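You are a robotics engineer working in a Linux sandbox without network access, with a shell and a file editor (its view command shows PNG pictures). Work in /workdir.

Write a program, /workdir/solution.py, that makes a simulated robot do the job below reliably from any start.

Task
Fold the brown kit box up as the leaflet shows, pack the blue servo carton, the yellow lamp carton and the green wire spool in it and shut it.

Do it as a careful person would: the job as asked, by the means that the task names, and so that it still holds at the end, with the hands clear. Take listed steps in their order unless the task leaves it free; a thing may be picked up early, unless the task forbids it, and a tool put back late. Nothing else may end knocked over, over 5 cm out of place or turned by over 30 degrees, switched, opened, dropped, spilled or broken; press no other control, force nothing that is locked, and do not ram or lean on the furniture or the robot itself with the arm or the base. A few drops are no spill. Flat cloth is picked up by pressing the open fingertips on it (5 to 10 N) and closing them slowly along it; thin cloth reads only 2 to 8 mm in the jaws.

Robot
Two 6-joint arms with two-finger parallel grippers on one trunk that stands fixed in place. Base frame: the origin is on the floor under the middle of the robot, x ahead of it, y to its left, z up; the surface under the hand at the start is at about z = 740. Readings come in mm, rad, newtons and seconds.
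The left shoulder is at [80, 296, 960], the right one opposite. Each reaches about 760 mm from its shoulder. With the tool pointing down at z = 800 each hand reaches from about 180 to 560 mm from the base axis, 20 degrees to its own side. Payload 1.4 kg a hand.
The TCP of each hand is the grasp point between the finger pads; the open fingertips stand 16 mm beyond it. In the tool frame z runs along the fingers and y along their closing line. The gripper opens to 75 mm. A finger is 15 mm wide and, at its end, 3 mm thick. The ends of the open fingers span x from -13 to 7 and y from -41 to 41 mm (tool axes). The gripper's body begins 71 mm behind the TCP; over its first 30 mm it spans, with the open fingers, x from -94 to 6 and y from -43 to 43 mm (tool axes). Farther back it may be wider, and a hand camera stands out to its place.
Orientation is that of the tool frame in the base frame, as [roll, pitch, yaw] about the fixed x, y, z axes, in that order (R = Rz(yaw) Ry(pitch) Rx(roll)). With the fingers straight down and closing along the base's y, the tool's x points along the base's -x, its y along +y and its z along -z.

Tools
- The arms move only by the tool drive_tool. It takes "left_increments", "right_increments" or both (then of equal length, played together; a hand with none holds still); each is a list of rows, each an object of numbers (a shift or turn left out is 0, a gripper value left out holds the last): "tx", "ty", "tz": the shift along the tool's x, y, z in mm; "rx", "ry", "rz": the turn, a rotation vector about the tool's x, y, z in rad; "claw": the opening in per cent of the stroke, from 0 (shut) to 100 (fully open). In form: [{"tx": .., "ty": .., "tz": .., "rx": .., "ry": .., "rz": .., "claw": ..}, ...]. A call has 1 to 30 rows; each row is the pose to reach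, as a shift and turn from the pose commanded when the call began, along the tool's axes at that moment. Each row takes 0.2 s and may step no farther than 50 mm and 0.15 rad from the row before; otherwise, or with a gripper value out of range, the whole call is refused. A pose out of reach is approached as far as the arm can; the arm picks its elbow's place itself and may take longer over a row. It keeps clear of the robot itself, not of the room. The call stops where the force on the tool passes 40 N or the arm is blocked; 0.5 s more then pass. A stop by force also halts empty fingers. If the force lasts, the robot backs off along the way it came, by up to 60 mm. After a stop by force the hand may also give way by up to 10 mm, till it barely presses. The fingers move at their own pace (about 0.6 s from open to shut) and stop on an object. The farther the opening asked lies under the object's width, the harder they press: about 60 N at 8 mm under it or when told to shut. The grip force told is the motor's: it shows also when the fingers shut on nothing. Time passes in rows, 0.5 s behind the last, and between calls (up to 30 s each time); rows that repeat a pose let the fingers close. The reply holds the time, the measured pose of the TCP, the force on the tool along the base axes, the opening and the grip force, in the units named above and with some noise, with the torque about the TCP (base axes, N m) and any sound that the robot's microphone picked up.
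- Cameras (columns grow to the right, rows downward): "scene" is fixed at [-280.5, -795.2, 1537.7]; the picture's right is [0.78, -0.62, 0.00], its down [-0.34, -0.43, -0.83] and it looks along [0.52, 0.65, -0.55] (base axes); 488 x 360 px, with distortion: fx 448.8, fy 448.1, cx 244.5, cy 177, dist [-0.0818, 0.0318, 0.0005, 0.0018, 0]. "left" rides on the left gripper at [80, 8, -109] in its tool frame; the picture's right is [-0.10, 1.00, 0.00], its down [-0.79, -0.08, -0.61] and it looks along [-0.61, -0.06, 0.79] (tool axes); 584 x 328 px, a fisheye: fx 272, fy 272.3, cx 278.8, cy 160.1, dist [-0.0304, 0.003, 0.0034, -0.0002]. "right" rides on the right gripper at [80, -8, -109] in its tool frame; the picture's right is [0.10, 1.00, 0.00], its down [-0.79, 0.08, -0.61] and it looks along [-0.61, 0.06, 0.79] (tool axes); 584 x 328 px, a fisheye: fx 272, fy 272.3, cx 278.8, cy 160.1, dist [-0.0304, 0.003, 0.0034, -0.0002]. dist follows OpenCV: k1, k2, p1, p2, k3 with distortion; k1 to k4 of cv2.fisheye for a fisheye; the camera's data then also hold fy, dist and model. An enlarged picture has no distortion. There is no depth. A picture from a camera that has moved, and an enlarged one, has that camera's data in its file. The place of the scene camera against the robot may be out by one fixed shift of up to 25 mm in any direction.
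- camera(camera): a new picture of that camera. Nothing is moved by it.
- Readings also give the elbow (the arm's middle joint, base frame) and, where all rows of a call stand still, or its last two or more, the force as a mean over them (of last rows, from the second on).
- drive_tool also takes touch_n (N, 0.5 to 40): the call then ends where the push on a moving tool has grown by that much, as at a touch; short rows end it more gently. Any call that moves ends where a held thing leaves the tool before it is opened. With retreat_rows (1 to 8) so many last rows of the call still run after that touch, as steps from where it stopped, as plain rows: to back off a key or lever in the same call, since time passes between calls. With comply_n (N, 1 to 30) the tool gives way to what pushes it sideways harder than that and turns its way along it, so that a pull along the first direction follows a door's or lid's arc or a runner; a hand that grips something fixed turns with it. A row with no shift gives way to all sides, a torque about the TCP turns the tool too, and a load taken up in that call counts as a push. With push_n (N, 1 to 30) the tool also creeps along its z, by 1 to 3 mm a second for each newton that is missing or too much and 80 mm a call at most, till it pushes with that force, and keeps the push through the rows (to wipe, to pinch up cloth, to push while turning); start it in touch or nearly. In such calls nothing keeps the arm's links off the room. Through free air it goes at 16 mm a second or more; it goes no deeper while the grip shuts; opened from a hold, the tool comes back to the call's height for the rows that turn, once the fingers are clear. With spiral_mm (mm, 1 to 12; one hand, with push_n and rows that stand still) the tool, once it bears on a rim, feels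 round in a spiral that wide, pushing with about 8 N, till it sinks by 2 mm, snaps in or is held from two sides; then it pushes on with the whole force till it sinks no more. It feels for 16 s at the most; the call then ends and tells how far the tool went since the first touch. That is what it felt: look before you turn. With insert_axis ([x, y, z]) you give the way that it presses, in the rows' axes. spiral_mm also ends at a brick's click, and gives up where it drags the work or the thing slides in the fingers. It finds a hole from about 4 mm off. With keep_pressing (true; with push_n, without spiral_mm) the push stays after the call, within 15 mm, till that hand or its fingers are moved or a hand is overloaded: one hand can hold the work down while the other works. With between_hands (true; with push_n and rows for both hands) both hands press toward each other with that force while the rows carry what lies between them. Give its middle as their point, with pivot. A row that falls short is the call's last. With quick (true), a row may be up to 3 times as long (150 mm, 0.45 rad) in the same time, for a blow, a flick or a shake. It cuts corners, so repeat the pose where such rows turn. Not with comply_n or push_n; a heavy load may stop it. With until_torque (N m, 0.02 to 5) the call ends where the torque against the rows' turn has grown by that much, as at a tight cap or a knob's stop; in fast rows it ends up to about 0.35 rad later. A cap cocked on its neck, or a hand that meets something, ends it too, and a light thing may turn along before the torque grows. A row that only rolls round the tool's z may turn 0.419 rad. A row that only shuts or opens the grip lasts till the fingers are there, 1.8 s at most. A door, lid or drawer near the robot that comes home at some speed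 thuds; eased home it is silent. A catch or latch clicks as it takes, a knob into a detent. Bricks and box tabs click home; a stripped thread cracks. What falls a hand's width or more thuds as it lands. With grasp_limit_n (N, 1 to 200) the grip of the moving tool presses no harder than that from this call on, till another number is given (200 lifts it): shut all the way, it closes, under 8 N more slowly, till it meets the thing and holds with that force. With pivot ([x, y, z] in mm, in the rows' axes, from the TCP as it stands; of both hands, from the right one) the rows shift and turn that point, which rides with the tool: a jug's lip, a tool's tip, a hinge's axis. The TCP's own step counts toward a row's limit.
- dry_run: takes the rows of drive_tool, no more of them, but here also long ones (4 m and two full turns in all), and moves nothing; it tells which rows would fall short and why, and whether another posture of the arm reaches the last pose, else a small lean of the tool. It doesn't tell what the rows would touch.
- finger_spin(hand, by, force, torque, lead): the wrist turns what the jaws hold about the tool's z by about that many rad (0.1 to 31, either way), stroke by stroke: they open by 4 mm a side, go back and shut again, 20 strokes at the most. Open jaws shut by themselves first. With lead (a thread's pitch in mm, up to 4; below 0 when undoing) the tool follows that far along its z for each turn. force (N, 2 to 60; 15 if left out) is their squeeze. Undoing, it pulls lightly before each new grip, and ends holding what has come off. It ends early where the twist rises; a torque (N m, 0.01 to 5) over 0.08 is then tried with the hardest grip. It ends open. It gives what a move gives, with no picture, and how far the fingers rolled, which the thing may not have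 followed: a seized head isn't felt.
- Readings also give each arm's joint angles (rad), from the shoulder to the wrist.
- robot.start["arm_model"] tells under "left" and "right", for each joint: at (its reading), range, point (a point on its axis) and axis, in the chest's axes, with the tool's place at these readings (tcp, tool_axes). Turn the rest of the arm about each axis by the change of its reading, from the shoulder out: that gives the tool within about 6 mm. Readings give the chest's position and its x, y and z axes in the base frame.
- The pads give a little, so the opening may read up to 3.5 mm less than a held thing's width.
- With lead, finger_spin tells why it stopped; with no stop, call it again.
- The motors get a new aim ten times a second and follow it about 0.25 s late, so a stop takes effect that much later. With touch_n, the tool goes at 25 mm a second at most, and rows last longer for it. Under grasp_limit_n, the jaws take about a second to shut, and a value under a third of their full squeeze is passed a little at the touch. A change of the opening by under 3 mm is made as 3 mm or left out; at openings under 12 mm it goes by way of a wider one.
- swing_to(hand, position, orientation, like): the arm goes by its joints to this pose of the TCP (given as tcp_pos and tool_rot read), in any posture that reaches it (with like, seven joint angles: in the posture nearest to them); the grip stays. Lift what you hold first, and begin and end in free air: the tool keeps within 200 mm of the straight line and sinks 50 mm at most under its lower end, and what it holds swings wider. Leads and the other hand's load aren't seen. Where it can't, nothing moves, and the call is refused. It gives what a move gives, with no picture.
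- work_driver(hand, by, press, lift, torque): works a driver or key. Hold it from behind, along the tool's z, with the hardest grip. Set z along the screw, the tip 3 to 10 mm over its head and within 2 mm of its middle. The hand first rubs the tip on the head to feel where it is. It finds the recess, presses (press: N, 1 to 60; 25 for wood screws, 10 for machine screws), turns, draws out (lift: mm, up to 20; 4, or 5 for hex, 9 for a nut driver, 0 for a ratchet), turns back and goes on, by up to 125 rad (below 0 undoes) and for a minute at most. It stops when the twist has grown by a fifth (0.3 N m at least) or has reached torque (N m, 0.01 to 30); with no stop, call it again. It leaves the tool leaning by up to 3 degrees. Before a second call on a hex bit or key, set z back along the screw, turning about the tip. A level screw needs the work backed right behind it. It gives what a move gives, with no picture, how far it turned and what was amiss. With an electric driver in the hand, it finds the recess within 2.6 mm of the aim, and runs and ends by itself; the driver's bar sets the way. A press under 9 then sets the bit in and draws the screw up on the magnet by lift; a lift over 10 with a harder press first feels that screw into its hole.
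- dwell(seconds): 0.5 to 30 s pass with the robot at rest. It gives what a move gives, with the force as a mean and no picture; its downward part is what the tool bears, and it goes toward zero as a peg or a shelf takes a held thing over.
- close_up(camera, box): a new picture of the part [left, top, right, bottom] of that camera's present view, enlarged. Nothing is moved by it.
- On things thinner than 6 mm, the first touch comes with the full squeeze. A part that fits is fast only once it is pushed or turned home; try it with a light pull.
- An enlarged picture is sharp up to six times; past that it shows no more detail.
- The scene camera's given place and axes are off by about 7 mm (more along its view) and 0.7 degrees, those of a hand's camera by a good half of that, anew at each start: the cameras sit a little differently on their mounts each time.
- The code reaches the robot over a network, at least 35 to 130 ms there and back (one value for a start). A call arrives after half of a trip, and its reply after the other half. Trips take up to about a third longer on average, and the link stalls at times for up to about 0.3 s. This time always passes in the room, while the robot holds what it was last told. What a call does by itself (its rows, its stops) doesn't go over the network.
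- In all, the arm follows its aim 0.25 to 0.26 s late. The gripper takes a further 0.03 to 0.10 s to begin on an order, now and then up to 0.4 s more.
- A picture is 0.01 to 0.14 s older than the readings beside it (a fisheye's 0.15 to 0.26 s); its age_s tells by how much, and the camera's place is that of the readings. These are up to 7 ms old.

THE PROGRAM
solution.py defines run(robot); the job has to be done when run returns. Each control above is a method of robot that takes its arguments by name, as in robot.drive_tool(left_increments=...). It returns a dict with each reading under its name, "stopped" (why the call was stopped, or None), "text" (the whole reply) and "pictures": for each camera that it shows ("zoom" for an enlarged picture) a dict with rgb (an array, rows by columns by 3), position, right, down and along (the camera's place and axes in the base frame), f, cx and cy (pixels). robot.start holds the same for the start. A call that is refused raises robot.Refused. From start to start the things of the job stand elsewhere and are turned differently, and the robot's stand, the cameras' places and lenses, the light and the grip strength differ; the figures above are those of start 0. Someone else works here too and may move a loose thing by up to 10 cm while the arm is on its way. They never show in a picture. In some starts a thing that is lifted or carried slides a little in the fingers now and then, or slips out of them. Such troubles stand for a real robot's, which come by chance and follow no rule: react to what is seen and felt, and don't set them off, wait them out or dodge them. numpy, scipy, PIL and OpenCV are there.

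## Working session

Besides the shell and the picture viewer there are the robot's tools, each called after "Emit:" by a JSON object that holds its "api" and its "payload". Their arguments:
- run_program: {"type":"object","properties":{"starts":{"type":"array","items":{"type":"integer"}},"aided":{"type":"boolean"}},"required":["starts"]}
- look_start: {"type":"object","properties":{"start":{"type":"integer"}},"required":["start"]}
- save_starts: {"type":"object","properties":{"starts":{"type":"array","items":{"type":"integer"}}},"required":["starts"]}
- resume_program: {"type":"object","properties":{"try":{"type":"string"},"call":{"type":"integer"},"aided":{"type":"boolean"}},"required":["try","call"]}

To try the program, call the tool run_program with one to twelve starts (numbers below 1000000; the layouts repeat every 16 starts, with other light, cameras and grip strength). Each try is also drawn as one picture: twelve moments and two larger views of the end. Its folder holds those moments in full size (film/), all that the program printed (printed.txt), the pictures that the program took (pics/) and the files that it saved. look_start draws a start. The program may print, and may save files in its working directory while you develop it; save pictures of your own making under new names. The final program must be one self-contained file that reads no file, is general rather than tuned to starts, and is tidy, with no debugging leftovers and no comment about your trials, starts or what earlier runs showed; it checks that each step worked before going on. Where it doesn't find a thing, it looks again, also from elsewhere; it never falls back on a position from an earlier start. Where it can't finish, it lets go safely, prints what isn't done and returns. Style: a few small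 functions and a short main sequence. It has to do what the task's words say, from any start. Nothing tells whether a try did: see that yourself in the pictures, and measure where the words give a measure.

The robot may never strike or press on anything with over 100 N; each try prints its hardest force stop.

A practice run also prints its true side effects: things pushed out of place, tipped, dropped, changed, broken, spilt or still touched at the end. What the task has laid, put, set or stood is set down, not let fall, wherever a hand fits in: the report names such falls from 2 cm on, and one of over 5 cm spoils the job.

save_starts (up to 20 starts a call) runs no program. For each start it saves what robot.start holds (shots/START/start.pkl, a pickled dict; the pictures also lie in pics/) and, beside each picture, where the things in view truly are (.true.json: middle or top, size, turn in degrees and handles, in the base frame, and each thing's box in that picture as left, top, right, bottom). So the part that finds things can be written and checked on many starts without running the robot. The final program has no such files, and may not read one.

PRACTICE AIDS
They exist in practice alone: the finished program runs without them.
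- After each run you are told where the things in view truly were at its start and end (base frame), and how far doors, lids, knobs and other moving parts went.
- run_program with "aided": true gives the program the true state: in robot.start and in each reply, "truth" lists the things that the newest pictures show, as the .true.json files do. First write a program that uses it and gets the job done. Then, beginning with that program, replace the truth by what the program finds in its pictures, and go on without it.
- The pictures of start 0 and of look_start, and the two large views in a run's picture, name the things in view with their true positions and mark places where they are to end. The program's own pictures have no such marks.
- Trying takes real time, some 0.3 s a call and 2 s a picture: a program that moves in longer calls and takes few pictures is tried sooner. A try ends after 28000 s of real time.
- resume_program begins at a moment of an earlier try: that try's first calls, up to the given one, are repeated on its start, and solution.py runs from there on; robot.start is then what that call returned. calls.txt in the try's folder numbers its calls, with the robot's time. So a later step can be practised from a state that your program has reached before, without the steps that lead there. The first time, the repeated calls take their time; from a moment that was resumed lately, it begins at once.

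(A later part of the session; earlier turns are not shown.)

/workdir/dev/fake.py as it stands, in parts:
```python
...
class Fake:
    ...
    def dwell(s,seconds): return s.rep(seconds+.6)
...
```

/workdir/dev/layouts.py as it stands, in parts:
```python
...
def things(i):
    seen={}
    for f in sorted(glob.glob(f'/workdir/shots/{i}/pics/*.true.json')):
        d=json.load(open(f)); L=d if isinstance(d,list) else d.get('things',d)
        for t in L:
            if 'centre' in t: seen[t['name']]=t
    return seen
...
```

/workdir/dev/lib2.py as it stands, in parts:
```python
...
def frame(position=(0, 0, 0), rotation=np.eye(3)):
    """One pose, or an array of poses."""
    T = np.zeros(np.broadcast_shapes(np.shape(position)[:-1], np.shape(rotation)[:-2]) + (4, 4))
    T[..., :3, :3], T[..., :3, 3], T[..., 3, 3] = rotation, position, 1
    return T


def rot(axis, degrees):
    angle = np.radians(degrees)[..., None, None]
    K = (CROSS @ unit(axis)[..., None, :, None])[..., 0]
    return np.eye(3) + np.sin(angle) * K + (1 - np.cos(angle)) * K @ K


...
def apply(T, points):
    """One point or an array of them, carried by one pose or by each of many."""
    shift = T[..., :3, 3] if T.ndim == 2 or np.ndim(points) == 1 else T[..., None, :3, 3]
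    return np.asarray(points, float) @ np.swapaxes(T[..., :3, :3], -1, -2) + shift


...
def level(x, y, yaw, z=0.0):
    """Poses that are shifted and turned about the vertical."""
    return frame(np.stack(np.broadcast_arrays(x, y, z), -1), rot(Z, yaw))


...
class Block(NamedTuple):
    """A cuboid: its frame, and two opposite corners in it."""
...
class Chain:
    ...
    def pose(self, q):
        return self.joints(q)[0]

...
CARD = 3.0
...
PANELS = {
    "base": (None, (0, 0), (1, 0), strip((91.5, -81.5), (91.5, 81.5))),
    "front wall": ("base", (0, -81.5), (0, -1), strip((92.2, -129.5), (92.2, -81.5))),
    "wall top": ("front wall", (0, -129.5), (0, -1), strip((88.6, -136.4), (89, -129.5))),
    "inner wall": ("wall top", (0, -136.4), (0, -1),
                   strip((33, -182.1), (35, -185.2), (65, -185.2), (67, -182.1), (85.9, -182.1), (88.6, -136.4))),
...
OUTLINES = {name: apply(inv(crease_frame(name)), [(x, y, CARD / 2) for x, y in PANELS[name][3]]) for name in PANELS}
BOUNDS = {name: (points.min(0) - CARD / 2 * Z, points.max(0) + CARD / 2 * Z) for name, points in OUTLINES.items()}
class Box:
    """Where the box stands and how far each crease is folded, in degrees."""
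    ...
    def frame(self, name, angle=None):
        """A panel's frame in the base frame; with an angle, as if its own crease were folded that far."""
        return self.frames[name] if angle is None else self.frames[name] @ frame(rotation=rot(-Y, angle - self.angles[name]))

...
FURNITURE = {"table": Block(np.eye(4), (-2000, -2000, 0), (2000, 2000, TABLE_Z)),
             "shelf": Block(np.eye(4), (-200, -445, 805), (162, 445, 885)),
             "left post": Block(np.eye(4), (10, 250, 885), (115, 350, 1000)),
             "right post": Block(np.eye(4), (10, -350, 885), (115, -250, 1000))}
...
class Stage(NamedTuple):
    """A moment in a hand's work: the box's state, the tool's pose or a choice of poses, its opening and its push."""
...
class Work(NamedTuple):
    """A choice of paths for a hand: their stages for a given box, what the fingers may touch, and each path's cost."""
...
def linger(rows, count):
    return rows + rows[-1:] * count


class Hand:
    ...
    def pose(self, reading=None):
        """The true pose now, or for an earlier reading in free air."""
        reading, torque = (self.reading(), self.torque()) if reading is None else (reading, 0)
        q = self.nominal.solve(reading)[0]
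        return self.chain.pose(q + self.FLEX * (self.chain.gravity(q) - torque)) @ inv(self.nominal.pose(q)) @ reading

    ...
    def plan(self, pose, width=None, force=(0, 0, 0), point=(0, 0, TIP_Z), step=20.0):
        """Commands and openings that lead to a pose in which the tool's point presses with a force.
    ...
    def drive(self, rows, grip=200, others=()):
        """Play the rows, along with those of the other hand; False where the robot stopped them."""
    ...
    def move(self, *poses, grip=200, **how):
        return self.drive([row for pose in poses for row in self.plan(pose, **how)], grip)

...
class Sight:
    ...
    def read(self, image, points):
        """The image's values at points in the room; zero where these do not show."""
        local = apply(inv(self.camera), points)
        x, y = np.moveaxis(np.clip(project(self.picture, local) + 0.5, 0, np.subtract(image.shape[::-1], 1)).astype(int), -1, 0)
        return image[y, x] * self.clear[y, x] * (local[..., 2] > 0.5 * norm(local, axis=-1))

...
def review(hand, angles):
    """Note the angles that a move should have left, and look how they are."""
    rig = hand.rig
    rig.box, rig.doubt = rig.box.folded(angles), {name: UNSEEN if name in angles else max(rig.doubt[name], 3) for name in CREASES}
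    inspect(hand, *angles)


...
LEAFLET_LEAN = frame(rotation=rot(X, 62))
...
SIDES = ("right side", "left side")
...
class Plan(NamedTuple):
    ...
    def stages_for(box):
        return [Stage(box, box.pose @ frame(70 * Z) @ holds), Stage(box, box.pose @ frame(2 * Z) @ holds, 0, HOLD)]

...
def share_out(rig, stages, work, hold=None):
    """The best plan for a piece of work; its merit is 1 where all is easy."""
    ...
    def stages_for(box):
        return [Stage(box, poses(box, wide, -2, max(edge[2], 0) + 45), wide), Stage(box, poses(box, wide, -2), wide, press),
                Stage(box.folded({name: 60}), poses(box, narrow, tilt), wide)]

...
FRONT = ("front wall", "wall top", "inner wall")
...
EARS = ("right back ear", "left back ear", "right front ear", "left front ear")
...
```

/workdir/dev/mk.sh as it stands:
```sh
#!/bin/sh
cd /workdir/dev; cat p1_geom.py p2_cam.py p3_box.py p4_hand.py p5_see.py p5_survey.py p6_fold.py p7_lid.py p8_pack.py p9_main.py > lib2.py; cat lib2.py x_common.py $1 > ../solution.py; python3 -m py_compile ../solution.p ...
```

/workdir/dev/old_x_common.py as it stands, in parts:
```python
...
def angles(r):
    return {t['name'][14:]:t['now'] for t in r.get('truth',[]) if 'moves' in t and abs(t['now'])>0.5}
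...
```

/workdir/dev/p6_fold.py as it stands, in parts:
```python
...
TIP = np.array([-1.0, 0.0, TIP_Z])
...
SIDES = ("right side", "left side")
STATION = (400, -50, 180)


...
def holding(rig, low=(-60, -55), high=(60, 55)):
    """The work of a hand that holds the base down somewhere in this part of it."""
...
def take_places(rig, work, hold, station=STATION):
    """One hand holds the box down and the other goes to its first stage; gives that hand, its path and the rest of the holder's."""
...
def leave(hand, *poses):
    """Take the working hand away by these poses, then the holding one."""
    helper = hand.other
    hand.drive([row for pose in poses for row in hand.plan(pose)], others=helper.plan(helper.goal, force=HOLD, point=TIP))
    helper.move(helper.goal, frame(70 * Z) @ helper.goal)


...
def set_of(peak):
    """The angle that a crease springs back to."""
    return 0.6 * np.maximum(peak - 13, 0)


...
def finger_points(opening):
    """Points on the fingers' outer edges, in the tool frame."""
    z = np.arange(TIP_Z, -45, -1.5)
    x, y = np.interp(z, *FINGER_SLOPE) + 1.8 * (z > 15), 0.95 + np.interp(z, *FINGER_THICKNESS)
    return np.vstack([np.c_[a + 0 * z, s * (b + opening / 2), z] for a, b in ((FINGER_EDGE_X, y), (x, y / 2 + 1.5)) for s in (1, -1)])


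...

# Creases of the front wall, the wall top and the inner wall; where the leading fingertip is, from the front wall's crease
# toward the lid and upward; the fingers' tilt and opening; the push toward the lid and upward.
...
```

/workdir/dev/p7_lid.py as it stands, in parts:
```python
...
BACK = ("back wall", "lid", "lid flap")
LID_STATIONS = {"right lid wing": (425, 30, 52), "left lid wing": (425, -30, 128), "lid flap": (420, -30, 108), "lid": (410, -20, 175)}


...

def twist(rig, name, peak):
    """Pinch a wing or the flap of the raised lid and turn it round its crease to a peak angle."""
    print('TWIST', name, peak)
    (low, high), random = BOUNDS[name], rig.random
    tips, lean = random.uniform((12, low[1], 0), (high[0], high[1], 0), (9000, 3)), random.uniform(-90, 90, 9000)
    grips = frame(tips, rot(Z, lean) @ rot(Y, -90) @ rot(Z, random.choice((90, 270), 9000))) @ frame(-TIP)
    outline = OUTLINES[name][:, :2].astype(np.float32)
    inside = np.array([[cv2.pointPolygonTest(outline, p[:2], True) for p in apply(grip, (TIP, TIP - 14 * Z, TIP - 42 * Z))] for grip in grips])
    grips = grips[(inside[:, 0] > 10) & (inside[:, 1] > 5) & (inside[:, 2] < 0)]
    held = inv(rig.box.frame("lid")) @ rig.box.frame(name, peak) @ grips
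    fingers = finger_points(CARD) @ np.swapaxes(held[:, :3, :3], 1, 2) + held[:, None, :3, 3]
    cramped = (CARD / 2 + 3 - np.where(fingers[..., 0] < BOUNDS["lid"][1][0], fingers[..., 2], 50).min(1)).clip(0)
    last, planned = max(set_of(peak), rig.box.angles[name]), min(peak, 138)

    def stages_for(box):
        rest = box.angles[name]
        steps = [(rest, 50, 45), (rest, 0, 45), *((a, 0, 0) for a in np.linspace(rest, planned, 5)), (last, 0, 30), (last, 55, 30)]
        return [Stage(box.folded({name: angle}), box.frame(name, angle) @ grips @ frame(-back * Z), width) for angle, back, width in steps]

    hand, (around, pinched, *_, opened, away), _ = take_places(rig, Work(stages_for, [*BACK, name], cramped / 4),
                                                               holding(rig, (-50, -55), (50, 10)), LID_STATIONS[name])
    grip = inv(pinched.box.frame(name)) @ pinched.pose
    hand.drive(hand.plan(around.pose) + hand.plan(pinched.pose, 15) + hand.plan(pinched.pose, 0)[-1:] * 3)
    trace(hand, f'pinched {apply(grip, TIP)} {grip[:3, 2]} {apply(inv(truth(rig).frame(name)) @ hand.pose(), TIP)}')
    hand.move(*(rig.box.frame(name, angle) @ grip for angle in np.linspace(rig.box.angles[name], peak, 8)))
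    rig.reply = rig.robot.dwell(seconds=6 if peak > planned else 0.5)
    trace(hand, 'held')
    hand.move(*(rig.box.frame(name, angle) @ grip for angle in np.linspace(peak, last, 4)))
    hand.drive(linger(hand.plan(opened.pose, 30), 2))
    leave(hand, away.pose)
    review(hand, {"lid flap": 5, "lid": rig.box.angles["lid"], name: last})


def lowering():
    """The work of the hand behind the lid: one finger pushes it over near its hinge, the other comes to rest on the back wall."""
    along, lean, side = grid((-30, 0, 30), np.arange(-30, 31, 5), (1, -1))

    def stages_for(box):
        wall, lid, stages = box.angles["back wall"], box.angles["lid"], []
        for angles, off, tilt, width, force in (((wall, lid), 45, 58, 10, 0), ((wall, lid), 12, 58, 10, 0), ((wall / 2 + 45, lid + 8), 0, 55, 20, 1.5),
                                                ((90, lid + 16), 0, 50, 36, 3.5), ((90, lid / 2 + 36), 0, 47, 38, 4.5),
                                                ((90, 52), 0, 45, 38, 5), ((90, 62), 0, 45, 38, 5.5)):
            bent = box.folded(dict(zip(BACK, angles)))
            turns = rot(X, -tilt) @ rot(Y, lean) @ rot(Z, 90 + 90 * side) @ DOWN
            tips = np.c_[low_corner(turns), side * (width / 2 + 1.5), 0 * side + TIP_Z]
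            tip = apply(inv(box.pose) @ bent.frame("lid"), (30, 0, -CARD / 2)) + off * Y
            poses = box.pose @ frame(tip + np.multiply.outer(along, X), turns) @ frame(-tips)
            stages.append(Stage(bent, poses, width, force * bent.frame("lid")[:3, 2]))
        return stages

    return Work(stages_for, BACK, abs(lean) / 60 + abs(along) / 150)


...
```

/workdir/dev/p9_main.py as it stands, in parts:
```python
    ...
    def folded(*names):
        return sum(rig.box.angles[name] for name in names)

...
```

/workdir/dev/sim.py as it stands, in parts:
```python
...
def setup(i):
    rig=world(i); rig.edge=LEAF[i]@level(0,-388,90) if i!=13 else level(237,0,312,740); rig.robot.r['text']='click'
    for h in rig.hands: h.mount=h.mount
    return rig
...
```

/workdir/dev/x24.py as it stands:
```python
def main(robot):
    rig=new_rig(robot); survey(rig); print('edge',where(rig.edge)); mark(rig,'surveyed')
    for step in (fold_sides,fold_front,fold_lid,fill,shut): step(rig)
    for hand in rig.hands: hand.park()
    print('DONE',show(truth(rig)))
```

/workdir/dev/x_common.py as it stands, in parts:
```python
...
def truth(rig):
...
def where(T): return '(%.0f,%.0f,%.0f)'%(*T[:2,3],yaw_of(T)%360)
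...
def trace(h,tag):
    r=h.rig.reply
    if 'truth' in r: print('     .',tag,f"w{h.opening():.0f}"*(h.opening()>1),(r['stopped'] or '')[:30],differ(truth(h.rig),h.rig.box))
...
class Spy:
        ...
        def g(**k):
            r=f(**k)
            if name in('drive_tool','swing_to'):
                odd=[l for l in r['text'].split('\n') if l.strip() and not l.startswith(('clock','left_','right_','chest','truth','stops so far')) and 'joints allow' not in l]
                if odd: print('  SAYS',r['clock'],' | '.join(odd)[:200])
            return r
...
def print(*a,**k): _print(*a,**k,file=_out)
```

```bash
cd /workdir/dev; export OMP_NUM_THREADS=1; grep -h -A3 "^team" ../runs/04[4-9]_start2/printed.txt ../runs/05[0-5]_start2/printed.txt | grep -E "^(team|work)" | paste - - | cut -c1-120 | head -30; cat > t26.py <<'EOF'
from sim import *
class Got(Exception): pass
def grab(rig,work,hold=None,station=None): raise Got(work,hold)
S.arrange=grab
rig=setup(0); rig.things=dict(FURNITURE); rig.edge=np.eye(4)
if sys.argv[2]!='0': rig.things['leaflet']=Block(level(float(sys.argv[2]),-125,262,740)@LEAFLET_LEAN,(-213,0,-100),(213,300,3))
A={}; J=[]
def job(tag,after,f,*a):
    rig.box=Box(rig.box.pose,A)
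    try: f(rig,*a)
    except Got as g: J.append((tag,*g.args,dict(A)))
    A.update(after)
for n in SIDES:
    job('p'+n[0],{n:27},pry,n); job('t'+n[0],{n:60},turn_up,n); job('P'+n[0],{n:86},push,n,147)
for n in EARS: job(''.join(w[0] for w in n.split()),{n:86,PANELS[n][0]:78},push,n,160)
for n in SIDES: job('n'+n[0],{n:86},push,n,95)
job('piw',{'wall top':26},pry,'inner wall'); job('roll',dict(zip(FRONT,(90,88,90))),roll_front); job('plf',{'lid flap':30},pry,'lid flap'); job('rais',{},raise_lid)
print(' '*16+' '.join('%5s'%j[0] for j in J))
for place in eval(sys.argv[1]):
    s=''
    for tag,work,hold,a in J:
        p=share_out(rig,work.stages_for(Box(level(*place,740),a)),work,hold); s+=' %4.1f%s'%(p.merit,p.hand.side[0]) if p.hand else '    . '
    print('%4d %4d %4d '%place,s,flush=True)
EOF
(python t26.py "[(x,y,a) for x in (370,400,430) for y in (-60,0) for a in (160,180,200)]" 0 > o1.txt 2>&1 &); python t26.py "[(x,y,a) for x in (340,370,400) for y in (-60,0) for a in (160,172,185)]" 545 > o2.txt 2>&1; sleep 20; cat o1.txt o2.txt
```

```text
team 0.1	team 0.17
work right [[-0.0, 1.0, 0.0], [-0.34, 0.0, -0.94], [125.08, 1.0, 43.45]]	team -0.38
work right [[-0.01, -0.99, 0.15], [0.09, -0.15, -0.98], [-123.28, 1.42, 43.08]]	team 0.15
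work left [[0.45, -0.84, -0.3], [-0.3, 0.17, -0.94], [122.44, -109.18, 29.93]]	team 0.01
work left [[-0.03, -0.95, -0.3], [-0.17, 0.3, -0.94], [118.62, -114.28, 30.07]]	team 0.34
work left [[0.45, -0.84, -0.3], [-0.3, 0.17, -0.94], [115.85, -113.88, 30.44]]	team 0.33
work left [[0.47, -0.81, -0.34], [-0.17, 0.3, -0.94], [117.64, -114.94, 30.13]]	team 0.26
work left [[0.87, 0.5, 0.0], [-0.17, 0.3, -0.94], [137.32, -107.85, 29.12]]	team -0.62
work left [[-0.53, -0.81, -0.25], [-0.25, 0.43, -0.87], [-138.86, -99.83, 26.31]]	team -0.31
work left [[0.53, 0.81, 0.25], [-0.25, 0.43, -0.87], [-130.9, -108.33, 27.62]]	team -0.7
work right [[0.47, 0.81, -0.34], [-0.17, -0.3, -0.94], [129.89, 106.36, 25.14]]	team 0.06
work right [[-0.47, 0.81, -0.34], [0.17, -0.3, -0.94], [-131.28, 106.42, 22.8]]	team 0.39
work left [[-0.5, -0.87, -0.0], [-0.3, 0.17, -0.94], [128.41, -3.6, 39.85]]	team -0.28
work right [[-0.01, -0.99, 0.15], [0.09, -0.15, -0.98], [-124.42, 1.42, 41.83]]	team 0.35
work left [[0.88, 0.31, -0.35], [-0.47, 0.59, -0.66], [2.21, -207.07, 17.58]]	team 0.35
work left [[0.88, 0.31, -0.35], [-0.47, 0.59, -0.66], [2.21, -207.07, 17.58]]	team 0.35
work left [[0.88, 0.31, -0.35], [-0.47, 0.59, -0.66], [2.21, -207.07, 17.58]]	team 0.67
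work right [[1.0, -0.06, -0.06], [-0.09, -0.72, -0.69], [-4.58, 353.84, 32.94]]	team 0.52
work right [[0.84, 0.24, 0.48], [0.54, -0.37, -0.75], [-121.97, 164.52, 72.25]]	team 0.35
work right [[0.87, -0.47, 0.17], [-0.0, -0.34, -0.94], [59.01, 105.57, 42.73]]	team 0.32
work right [[0.98, 0.03, 0.17], [0.17, -0.3, -0.94], [-60.48, 106.79, 42.72]]	team 0.53
work right [[0.98, -0.12, -0.12], [-0.17, -0.71, -0.68], [-3.13, 354.08, 33.17]]	team 0.44
work right [[0.97, -0.22, -0.14], [-0.26, -0.82, -0.51], [-1.65, 356.42, 30.51]]	team -0.72
work right [[0.86, 0.22, 0.47], [0.52, -0.35, -0.78], [-121.47, 159.39, 128.0]]	team -0.73
work left [[-0.84, 0.23, 0.49], [-0.54, -0.36, -0.76], [118.59, 168.85, 142.02]]	team 0.47
work left [[0.62, -0.33, -0.71], [-0.78, -0.27, -0.56], [-13.31, 196.01, 195.93]]	team 1.0
work right [[1.0, -0.0, 0.0], [-0.0, -0.85, -0.53], [1.0, 162.09, 62.09]]	team 0.79
work right [[1.0, -0.0, 0.0], [-0.0, -0.85, -0.53], [1.0, 162.09, 62.09]]	
                   pr    tr    Pr    pl    tl    Pl   rbe   lbe   rfe   lfe    nr    nl   piw  roll   plf  rais
 370  -60  160    0.9r -0.1r -0.5l  1.0r -0.2r  0.4r -2.0r  0.9r -0.3l -2.2l  0.6l  0.5r  0.8l  0.3l  0.8r    . 
 370  -60  180    0.8r    .  -0.6l  0.9r    .  -0.2r -1.8r -0.4r -2.5l -1.0l  0.3r -0.1r  0.7r  0.1l  1.0r  0.2r
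 370  -60  200    0.8l -0.4l -0.7r  0.8r  0.0l -0.3l  0.1r -1.0r    .   0.5l -0.1r -0.2l  0.9r  0.0l  1.0r -0.5r
 370    0  160    0.9r -0.2r -0.2l  0.9r -0.1r  0.1r -3.0r  0.9r -0.3l -1.9l  0.6l  0.1r  1.0l  0.4l  0.8r    . 
 370    0  180    0.7l    .  -0.7l  0.6l    .  -0.6r -1.5r -0.5r -2.4l -0.8l  0.3r -0.2r  0.8l  0.2l  1.0r  0.5r
 370    0  200    0.9l -0.4l -0.4r  0.9l -0.1l  0.0l  0.1r -1.5r    .   0.5l  0.3r  0.1l  0.6l  0.0l  1.0r -0.1r
 400  -60  160    0.8r  0.5r  0.9l  0.9r -0.4r  0.1r -1.1r  0.9r  0.1l -3.0l  0.3l  0.3r  0.7l  0.2l  0.9r -0.3r
 400  -60  180    0.7r  0.3r  0.1l  0.6r    .  -0.5r -1.3r -0.8r -1.0l -1.6l -0.3l -0.2r  0.7l  0.2l  1.0r  0.3r
 400  -60  200    0.7l  0.1l -0.1r  0.6l -0.1l -0.5l  0.7r -1.5r -2.2l -0.1l -0.1r -0.3l  0.8r  0.2l  1.0r -0.7r
 400    0  160    0.8r  0.4r  0.3l  0.7r -0.2r -0.1r -1.1r  0.9r  0.0l -2.8l  0.3l  0.1r  0.9l  0.4l  0.9r    . 
 400    0  180    0.6l  0.3r -0.0r  0.4l    .  -1.2r -1.2r -0.8r -1.4l -1.2l  0.4l -0.4r  0.8l  0.3l  1.0r  0.5r
 400    0  200    0.8l  0.4l  0.1l  0.7l -0.1l -0.2l  0.7r -1.9r -2.7l -0.2l  0.5r  0.0l  0.6r  0.1l  1.0r -0.2r
 430  -60  160    0.8r  0.5r  0.7l  0.7r    .  -0.5r -0.4r  0.6r  0.4l    .   0.7l -0.2r  0.7l  0.4l  1.0r  0.3r
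 430  -60  180    0.6r  0.3r  0.4r  0.5r    .  -0.8r  0.0r -1.4r -0.2l -1.9l  0.5l -0.6r  0.6l  0.3l  1.0r  0.2r
 430  -60  200    0.6l  0.4l -0.0r  0.5l    .  -0.9l  0.8r -2.4r -0.1l -0.6l  0.0r -0.5l  0.7r  0.3l  0.9r    . 
 430    0  160    0.7r  0.5r  0.6l  0.6r -0.8r -0.7r  0.3r  0.7r  0.3l -3.2l  0.5l -0.3r  0.8l  0.3l  1.0r  0.3r
 430    0  180    0.5l  0.3r  0.7r  0.2r    .     .   0.2r -1.4r -0.9l -1.9l  0.3r -0.9l  0.7l  0.5l  1.0r  0.5r
 430    0  200    0.7l  0.5l  0.5r  0.6l -0.7l -0.7l  0.7r -2.9r -0.3l -0.5l  0.4r -0.2l  0.6l  0.5l  0.9r -0.5r
                   pr    tr    Pr    pl    tl    Pl   rbe   lbe   rfe   lfe    nr    nl   piw  roll   plf  rais
 340  -60  160    1.0r    .     .   1.0r  0.0r  0.4r    .   0.9r -1.4l -1.9l -0.5l  0.6r  0.9l  0.1l  0.7r    . 
 340  -60  172    0.8r    .     .   1.0r    .   0.4r    .  -0.5r -2.5l -1.3l -1.0l  0.5r  0.8l -0.1l  0.9r  0.1r
 340  -60  185    0.1l    .     .   1.0r -0.5l -0.0r -2.5r -0.7r    .  -0.4l -0.9l  0.1r  0.9r  0.1l  1.0r  0.1r
 340    0  160    1.0r    .     .   0.9r  0.0r  0.3r    .   0.8r -1.5l -1.7l -0.5l  0.6r  1.0l  0.5l  0.7r    . 
 340    0  172    0.7r    .     .   0.9r -0.3r  0.2r    .  -0.1r -2.9l -0.8l -1.1l  0.3r  0.9l  0.3l  0.9r  0.3r
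 340    0  185    0.4l    .     .   0.9l -0.3l -0.1l -2.9r -0.7r    .  -0.3l -0.9r  0.2l  0.8l  0.1l  1.0r  0.5r
 370  -60  160    0.9r -0.1r -0.5l  1.0r    .   0.1r -2.0r -0.1r -0.3l -2.2l  0.6l  0.5r  0.8l  0.3l  0.8r    . 
 370  -60  172    0.9r    .  -0.3l  0.9r    .  -0.5r -2.7r -0.7r -1.4l -1.7l  0.2l  0.1r  0.7l  0.3l  1.0r  0.4r
 370  -60  185    0.8r    .   0.1r  0.8r    .  -0.4r -1.6r -1.6r -2.4l -0.9l -0.0r -0.0r  0.7r  0.0l  1.0r  0.2r
 370    0  160    0.9r -0.2r -0.5l  0.9r -0.1r  0.1r -3.0r  0.4r -0.3l -1.9l  0.6l  0.2r  1.0l  0.5l  0.8r    . 
 370    0  172    0.8r    .  -0.3l  0.7r    .  -0.4r -1.6r -0.7r -1.5l -1.2l  0.1l -0.0r  0.9l  0.6l  1.0r  0.5r
 370    0  185    0.7l    .  -0.3l  0.7l    .  -0.5l -2.1r -1.5r -2.9l -0.8l  0.3l -0.5l  0.8l  0.1l  1.0r  0.5r
 400  -60  160    0.8r  0.5r  0.9l  0.8r    .  -0.5r -1.5r -0.7r  0.1l -3.6r  0.8l  0.1r  0.7l  0.5l  0.9r -0.3r
 400  -60  172    0.7r  0.5r  0.4l    .     .  -0.8r -1.7r -1.4r -0.9l -2.2l -0.0l -0.2r  0.7l  0.2l  1.0r  0.4r
 400  -60  185    0.7r  0.2r -0.1r  0.4l    .     .  -0.1r -2.7r -1.4l -1.1l  0.2r -0.3r  0.7r  0.2l  1.0r  0.2r
 400    0  160    0.8r  0.4r -0.1r  0.7r    .  -0.8r -1.1r -0.6r  0.0l -2.8l  0.2l -0.1r  0.9l  0.4l  0.9r    . 
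 400    0  172    0.7r  0.4r  0.3l  0.6r    .  -1.2r -1.0r -0.7r -1.1l -1.9l -0.1l -0.4r  0.9l  0.6l  1.0r  0.5r
 400    0  185    0.7l  0.4l  0.0r  0.5l    .  -1.0l -0.1r -1.8r -1.6l -0.8l  0.1r -0.6r  0.7l  0.5l  1.0r  0.5r
```

```bash
cd /workdir/dev; export OMP_NUM_THREADS=1; grep -B12 -A22 "122.44, -109.18" ../runs/045_start2/printed.txt | cut -c1-150 | tail -26; (python t26.py "[(x,y,a) for x in (370,420) for y in (-120,0) for a in (105,120,135,150)]" 0 > o1.txt 2>&1 &); python t26.py "[(x,y,a) for x in (340,380,420) for y in (100,) for a in (135,150,165,180,195)]" 0 > o2.txt 2>&1; sleep 25; cat o1.txt o2.txt
```

```text
MARK sides 362.1
team 0.15
hold right [-33.   39.2   2.1] [0.2, -0.35, -0.91]
work left [[0.45, -0.84, -0.3], [-0.3, 0.17, -0.94], [122.44, -109.18, 29.93]]
   [0. 0. 0.] [0. 0. 0.] lag[-1.4  1.   0.6] [0. 0. 0.]   
   [-0.3  0.   0. ] [-0.1  0.   0. ] lag[ 0.1 -2.1  0.7] [-0.2 -0.   0.1]   rs90 rfe-3
   [-0.5  0.4  0. ] [ 0.  -0.2  0.6] lag[-0.9 -3.  -0.2] [ 0.1 -0.4  0.2]   rs100 rfe11
   [-0.4  0.9  0. ] [-0.1 -0.4  0.6] lag[-14.9   3.9   1.8] [ 0.2 -0.5  0.2]   fw-2 rs106 rfe10
   [-0.4  0.9  0. ] [-1.7 -0.2 -1. ] lag[-14.6   4.1   1.6] [-0.3 -1.2  0.4]   fw-2 rs107 rfe10
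   [ 0.1  1.3 -0. ] [-2.4 -0.  -1.8] lag[-29.7  17.3   5.7] [-0.3 -1.2  0.3]   fw-3 rs111 rfe11
   [ 0.8  1.4 -0.1] [-2.2  0.5 -1.9] lag[-37.8  26.8  10.8] [-0.1 -0.9  0.7]   fw-4 iw2 rs114 rfe11
   [ 1.7  1.1 -0.1] [-2.3  0.8 -1.7] lag[-33.6  29.    9.7] [-0.2 -0.3  0.6]   fw-2 iw2 rs110 rfe10
   [ 2.   0.7 -0.1] [-2.2  1.1 -1.7] lag[-32.   29.3  10.5] [-0.1 -0.1  0.5]   fw-2 rs110 rfe10
   held   fw-2 rs110 rfe8
-> {'rs': 86, 'rfe': 2, 'rbe': -11, 'ls': 85, 'lfe': -9}
team 0.01
hold right [-31.3  51.6   2.2] [0.0, 0.0, -1.0]
work left [[-0.03, -0.95, -0.3], [-0.17, 0.3, -0.94], [118.62, -114.28, 30.07]]
   [0. 0. 0.] [0. 0. 0.] lag[-0.8  1.4  0.7] [0. 0. 0.]   
   [-0.5  0.2  0. ] [0.  0.1 0.1] lag[ 1.5 -3.1 -1.2] [ 0.3 -0.4 -0.1]   rs92 rfe8
   [-0.5  0.6  0. ] [ 0.  -0.1  0. ] lag[-3.3 -1.8  0.6] [ 0.5 -1.1  0.1]   rs96 rfe17
   [-0.3  1.   0. ] [-0.3 -0.3 -0.1] lag[-16.2   5.5   3.9] [ 0.5 -1.6  0.1]   rs98 rfe17
   [-0.3  1.   0. ] [-1.6 -0.  -1.2] lag[-16.    5.2   4. ] [ 0.3 -3.   0.5]   rs99 rfe17
   [ 0.2  1.4 -0. ] [-2.4  0.2 -1.8] lag[-27.9  15.1   7.5] [ 0.3 -2.9  0.6]   fw-2 rs103 rfe17
   [ 0.9  1.4 -0.1] [-2.3  0.6 -1.8] lag[-35.   24.5  10.9] [ 0.8 -2.3  0.4]   fw-4 rs106 rfe17
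   [ 1.7  1.1 -0.1] [-2.2  1.  -1.8] lag[-28.3  37.3  10. ] [-0.8  1.3  0.3]   fw-4 rs106 rfe17
                   pr    tr    Pr    pl    tl    Pl   rbe   lbe   rfe   lfe    nr    nl   piw  roll   plf  rais
 370 -120  105    1.0r  0.3r  0.9l  1.0r  0.5r  1.0r -2.8l  0.1r  0.5l  0.3r  0.9l  0.9r  0.5r    .     .     . 
 370 -120  120    1.0r  0.4r  0.6l  1.0r  0.5r  0.9r -2.9l  0.7r  1.0l -1.4r  0.9l  0.9r  0.6l    .     .     . 
 370 -120  135    1.0r  0.5r  0.4l  1.0r  0.3r  0.8r    .   0.9r  1.0l -2.0r  0.9l  0.8r  0.7l  0.2l    .     . 
 370 -120  150    1.0r  0.5r  0.2l  1.0r -0.0r  0.6r    .   0.9r  0.5l -2.1r  0.9l  0.6r  0.7l  0.2l  0.7r    . 
 370    0  105    0.8r  0.2l  0.8l  0.9r  0.5r  1.0r -3.0l -0.1r  0.9l  0.0r  0.9l  0.9r  0.6l    .     .     . 
 370    0  120    0.9r -0.0l  0.3l  1.0r  0.5r  1.0r -3.2l  0.7r  1.0l -1.4r  0.5l  0.9r  0.8l    .     .     . 
 370    0  135    1.0r -0.3l -0.0l  1.0r  0.4r  0.9r    .   1.0r  0.8l -2.9r  0.1l  0.8r  0.9l  0.1l    .     . 
 370    0  150    1.0r -0.2r  0.1l  0.9r  0.3r  0.2r -3.0r  0.9r  0.2l -2.5l  0.4l  0.2r  1.0l  0.3l  0.4r    . 
 420 -120  105    1.0r  0.4r  0.9l  1.0r  0.5r  0.9r  0.5l  0.5r  0.5l -0.5r  0.9l  0.8r    .     .     .     . 
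 420 -120  120    1.0r  0.4r  0.9l  1.0r  0.5r  0.8r -1.0l  0.9r  0.9l -2.6r  0.9l  0.8r  0.2l    .     .     . 
 420 -120  135    1.0r  0.5r  0.9l  1.0r  0.2r  0.5r -0.5l  0.9r  1.0l -3.0r  0.9l  0.4r  0.6l    .   0.5r    . 
 420 -120  150    0.9r  0.5r  0.7l  0.9r -0.3r  0.2r -1.4r  0.9r  0.8l -3.3r  0.7l  0.3r  0.6l  0.4l  0.9r    . 
 420    0  105    0.7r  0.3l  0.9l  0.8r  0.5r  1.0r  0.2l  0.5r  0.6l -0.9r  0.9l  0.9r  0.2l    .     .     . 
 420    0  120    0.8r  0.1r  0.8l  0.9r  0.5r  0.7r -1.1l  0.9r  0.9l -2.9r  0.9l  0.9r  0.6l    .     .     . 
 420    0  135    0.9r  0.3r  0.4l  0.9r  0.4r  0.4r -2.8r  1.0r  0.9l    .   0.7l  0.3r  0.7l    .   0.1r    . 
 420    0  150    0.8r  0.4r  0.4l  0.7r  0.1r -0.2r -0.1l  0.9r  0.6l    .   0.5l -0.1r  0.9l  0.2l  0.6r    . 
                   pr    tr    Pr    pl    tl    Pl   rbe   lbe   rfe   lfe    nr    nl   piw  roll   plf  rais
 340  100  135    0.3l -0.2l -0.6l  0.8r  0.5r  0.6r    .   1.0r  0.6l -1.3l -0.5l  0.6r  1.0l -0.2l    .     . 
 340  100  150    0.5r    .     .   0.8r  0.4r  0.2r    .   1.0r -0.1l -0.8l -0.8l  0.2r  1.0l  0.2l  0.2r    . 
 340  100  165    0.5r    .     .   0.9l -0.1r  0.2l    .   0.9r -2.7l -0.4l -0.8l  0.3l  1.0l  0.5l  0.7r    . 
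 340  100  180      .     .     .   1.0l    .   0.1l -2.5r -0.3r    .  -0.7l -0.8l  0.3l  0.9l  0.6l  1.0r  0.5r
 340  100  195    1.0l    .     .   1.0l -0.3l  0.4l -0.9r -2.2r    .   0.3l -0.7r  0.6l  0.6l  0.1l  1.0r  0.5r
 380  100  135    0.7r  0.0l -0.2l  0.8l  0.4r  0.2r    .   1.0r  0.9l -1.9l -0.1l  0.6r  1.0l -0.2l -0.5r    . 
 380  100  150    0.7r    .  -0.7l  0.8l  0.2r  0.1r    .   0.9r  0.6l -1.3l -0.4l  0.0r  1.0l  0.3l  0.4r    . 
 380  100  165    0.6r    .  -1.1l  0.9l -0.6r -0.2l -1.9r  0.8r -1.1l -1.4l -0.2l -0.1l  1.0l  0.6l  0.8r  0.1r
 380  100  180    0.8l    .  -0.1l  0.9l    .  -0.2l -0.4r -0.9r -2.0l -0.8l -0.1r -0.1l  1.0l  0.6l  0.9r  0.5r
 380  100  195    0.9l  0.4l -0.2r  1.0l -0.5l  0.0l  0.2r -2.3r    .  -0.2l  0.5r  0.1l  0.9l  0.6l  1.0r  0.5r
 420  100  135    0.7l -0.0l  0.2l  0.7r  0.4r  0.1r -2.2r  1.0r  0.9l -3.7l  0.3l  0.3r  0.8l    .   0.1r    . 
 420  100  150    0.6r  0.3r -0.3l  0.5r -0.1r -0.5r -1.3r  0.9r  0.6l -1.8l -0.0l -0.3r  1.0l  0.2l  0.6r    . 
 420  100  165    0.7l  0.4r -0.1l  0.4r    .  -0.8l -0.0r -0.2r  0.1l -2.0l -0.0l -0.5l  1.0l  0.5l  0.8r  0.4r
 420  100  180    0.7l  0.2l  0.2r  0.7l    .  -0.4l  0.5r -1.7r -1.6l -1.5l  0.3r -0.2l  1.0l  0.7l  0.9r  0.5r
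 420  100  195    0.8l  0.5l  0.3r  0.8l    .  -0.5l  0.7r -2.8r -1.8l -0.8l  0.7r -0.3l  0.9l  0.6l  0.9r  0.3r
```

```bash
cd /workdir/dev; export OMP_NUM_THREADS=1; python - <<'EOF'
s=open('p7_lid.py').read()
a=s[s.index('def twist('):s.index('def lowering(')]
s=s.replace(a,'')
open('p7_lid.py','w').write(s)
s=open('p6_fold.py').read()
t='''def twist(rig, name, peak):
    """Pinch an ear, a wing or the flap, turn it round its crease to a peak angle, and hold it there."""
    print('TWIST', name, peak)
    (low, high), parent, ear, random = BOUNDS[name], PANELS[name][0], "ear" in name, rig.random
    tips, lean = random.uniform((12, low[1], 0), (high[0], high[1], 0), (9000, 3)), random.uniform(-125, 125, 9000)
    grips = frame(tips, rot(Z, lean) @ rot(Y, -90) @ rot(Z, random.choice((90, 270), 9000))) @ frame(-TIP)
    outline = OUTLINES[name][:, :2].astype(np.float32)
    inside = np.array([[cv2.pointPolygonTest(outline, p[:2], True) for p in apply(grip, (TIP, TIP - 14 * Z, TIP - 42 * Z))] for grip in grips])
    grips = grips[(inside[:, 0] > 10) & (inside[:, 1] > 5) & (inside[:, 2] < 0) & (grips[:, :3, 2] @ rig.box.frame(name)[2, :3] < (-0.6 if ear else 0.3))]
    fingers = apply(inv(rig.box.frame(parent)) @ rig.box.frame(name, peak) @ grips, finger_points(CARD))
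    cramped = (CARD / 2 + 3 - np.where(fingers[..., 0] < BOUNDS[parent][1][0], fingers[..., 2], 50).min(1)).clip(0)
    last, planned = max(set_of(peak), rig.box.angles[name]), min(peak, 160 if ear else 138)

    def stages_for(box):
        rest, wide = box.angles[name], 30 if ear else 45
        steps = [(rest, 50, wide), (rest, 0, wide), *((a, 0, 0) for a in np.linspace(rest, planned, 5)), (last, 0, 25), (last, 55, 25)]
        return [Stage(box.folded({name: angle}), box.frame(name, angle) @ grips @ frame(-back * Z), width) for angle, back, width in steps]

    hold = holding(rig, (-65, -160), (65, 250)) if ear else holding(rig, (-50, -55), (50, 10))
    hand, (around, pinched, *_, opened, away), _ = take_places(rig, Work(stages_for, [name, *([parent] if ear else BACK)], cramped / 4), hold, STATIONS.get(name, STATION))
    grip = inv(pinched.box.frame(name)) @ pinched.pose
    hand.drive(hand.plan(around.pose) + hand.plan(pinched.pose, 15) + hand.plan(pinched.pose, 0)[-1:] * 3)
    trace(hand, f'pinched {apply(grip, TIP)} {grip[:3, 2]} {apply(inv(truth(rig).frame(name)) @ hand.pose(), TIP)}')
    hand.move(*(rig.box.frame(name, angle) @ grip for angle in np.linspace(rig.box.angles[name], peak, 8)))
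    rig.reply = rig.robot.dwell(seconds=6 if peak > 130 else 0.5)
    trace(hand, 'held')
    hand.move(*(rig.box.frame(name, angle) @ grip for angle in np.linspace(peak, last, 4)))
    hand.drive(linger(hand.plan(opened.pose, opened.width), 2))
    leave(hand, away.pose)
    review(hand, {**({"lid flap": 5} if "wing" in name else {}), parent: rig.box.angles[parent], name: last})


# Creases of the front wall'''
s=s.replace('# Creases of the front wall',t)
s=s.replace('STATION = (400, -50, 180)\n','''STATION = (400, -50, 170)
STATIONS = {"right lid wing": (425, 30, 52), "left lid wing": (425, -30, 128), "lid flap": (420, -30, 108), "lid": (410, -20, 175)}
''')
open('p6_fold.py','w').write(s)
s=open('p7_lid.py').read()
s=s.replace('LID_STATIONS = {"right lid wing": (425, 30, 52), "left lid wing": (425, -30, 128), "lid flap": (420, -30, 108), "lid": (410, -20, 175)}\n','').replace('LID_STATIONS','STATIONS')
open('p7_lid.py','w').write(s)
EOF
sed -i 's/LID_STATIONS/STATIONS/' p9_main.py; ./mk.sh x24.py; cat > t27.py <<'EOF'
from sim import *
class Got(Exception): pass
def grab(rig,work,hold=None,station=None): raise Got(work,hold)
S.arrange=grab
rig=setup(0); rig.things=dict(FURNITURE); rig.edge=np.eye(4)
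if sys.argv[2]!='0': rig.things['leaflet']=Block(level(float(sys.argv[2]),-125,262,740)@LEAFLET_LEAN,(-213,0,-100),(213,300,3))
A={n:86 for n in SIDES}; J=[]
def job(tag,after,f,*a):
    rig.box=Box(rig.box.pose,A)
    try: f(rig,*a)
    except Got as g: J.append((tag,*g.args,dict(A)))
    A.update(after)
for n in EARS:
    A[n]=-10; job(''.join(w[0] for w in n.split()),{n:86},twist,n,158)
print(' '*16+' '.join('%5s'%j[0] for j in J))
for place in eval(sys.argv[1]):
    s=''
    for tag,work,hold,a in J:
        p=share_out(rig,work.stages_for(Box(level(*place,740),a)),work,hold); s+=' %4.1f%s'%(p.merit,p.hand.side[0]) if p.hand else '    . '
    print('%4d %4d %4d '%place,s,flush=True)
EOF
(python t27.py "[(x,y,a) for x in (370,420) for y in (-60,) for a in (120,135,150,165,180,195)]" 0 > o1.txt 2>&1 &); python t27.py "[(x,y,a) for x in (340,380) for y in (-100,0) for a in (150,165,180)]" 545 > o2.txt 2>&1; sleep 15; cat o1.txt o2.txt
```

```text
                  rbe   lbe   rfe   lfe
 370  -60  120      .     .   0.0l    . 
 370  -60  135      .     .   0.0l    . 
 370  -60  150      .  -0.9r  0.1l    . 
 370  -60  165      .  -0.7r  0.2l    . 
 370  -60  180      .  -0.3r    .  -0.0l
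 370  -60  195    0.0r -0.2r    .  -0.5l
 420  -60  120   -0.8l    .   0.2l    . 
 420  -60  135   -0.6l    .   0.1l    . 
 420  -60  150   -0.5l -0.8r  0.2l    . 
 420  -60  165   -0.6l -0.3r  0.2l    . 
 420  -60  180    0.1r -0.3r -0.2r    . 
 420  -60  195    0.3r    .  -0.9r -0.4l
                  rbe   lbe   rfe   lfe
 340 -100  150      .  -0.8r  0.0l    . 
 340 -100  165      .  -0.8r    .     . 
 340 -100  180      .  -0.1r    .  -0.0l
 340    0  150      .  -4.3r  0.0l -0.1l
 340    0  165      .  -0.5r  0.1l  0.0l
 340    0  180      .  -0.8r    .   0.2l
 380 -100  150      .  -0.5r  0.2l    . 
 380 -100  165      .  -0.8r    .     . 
 380 -100  180      .  -0.0r    .     . 
 380    0  150      .  -3.3r  0.2l    . 
 380    0  165   -0.6l -0.6r  0.2l  0.1l
 380    0  180      .  -0.8r    .   0.2l
```

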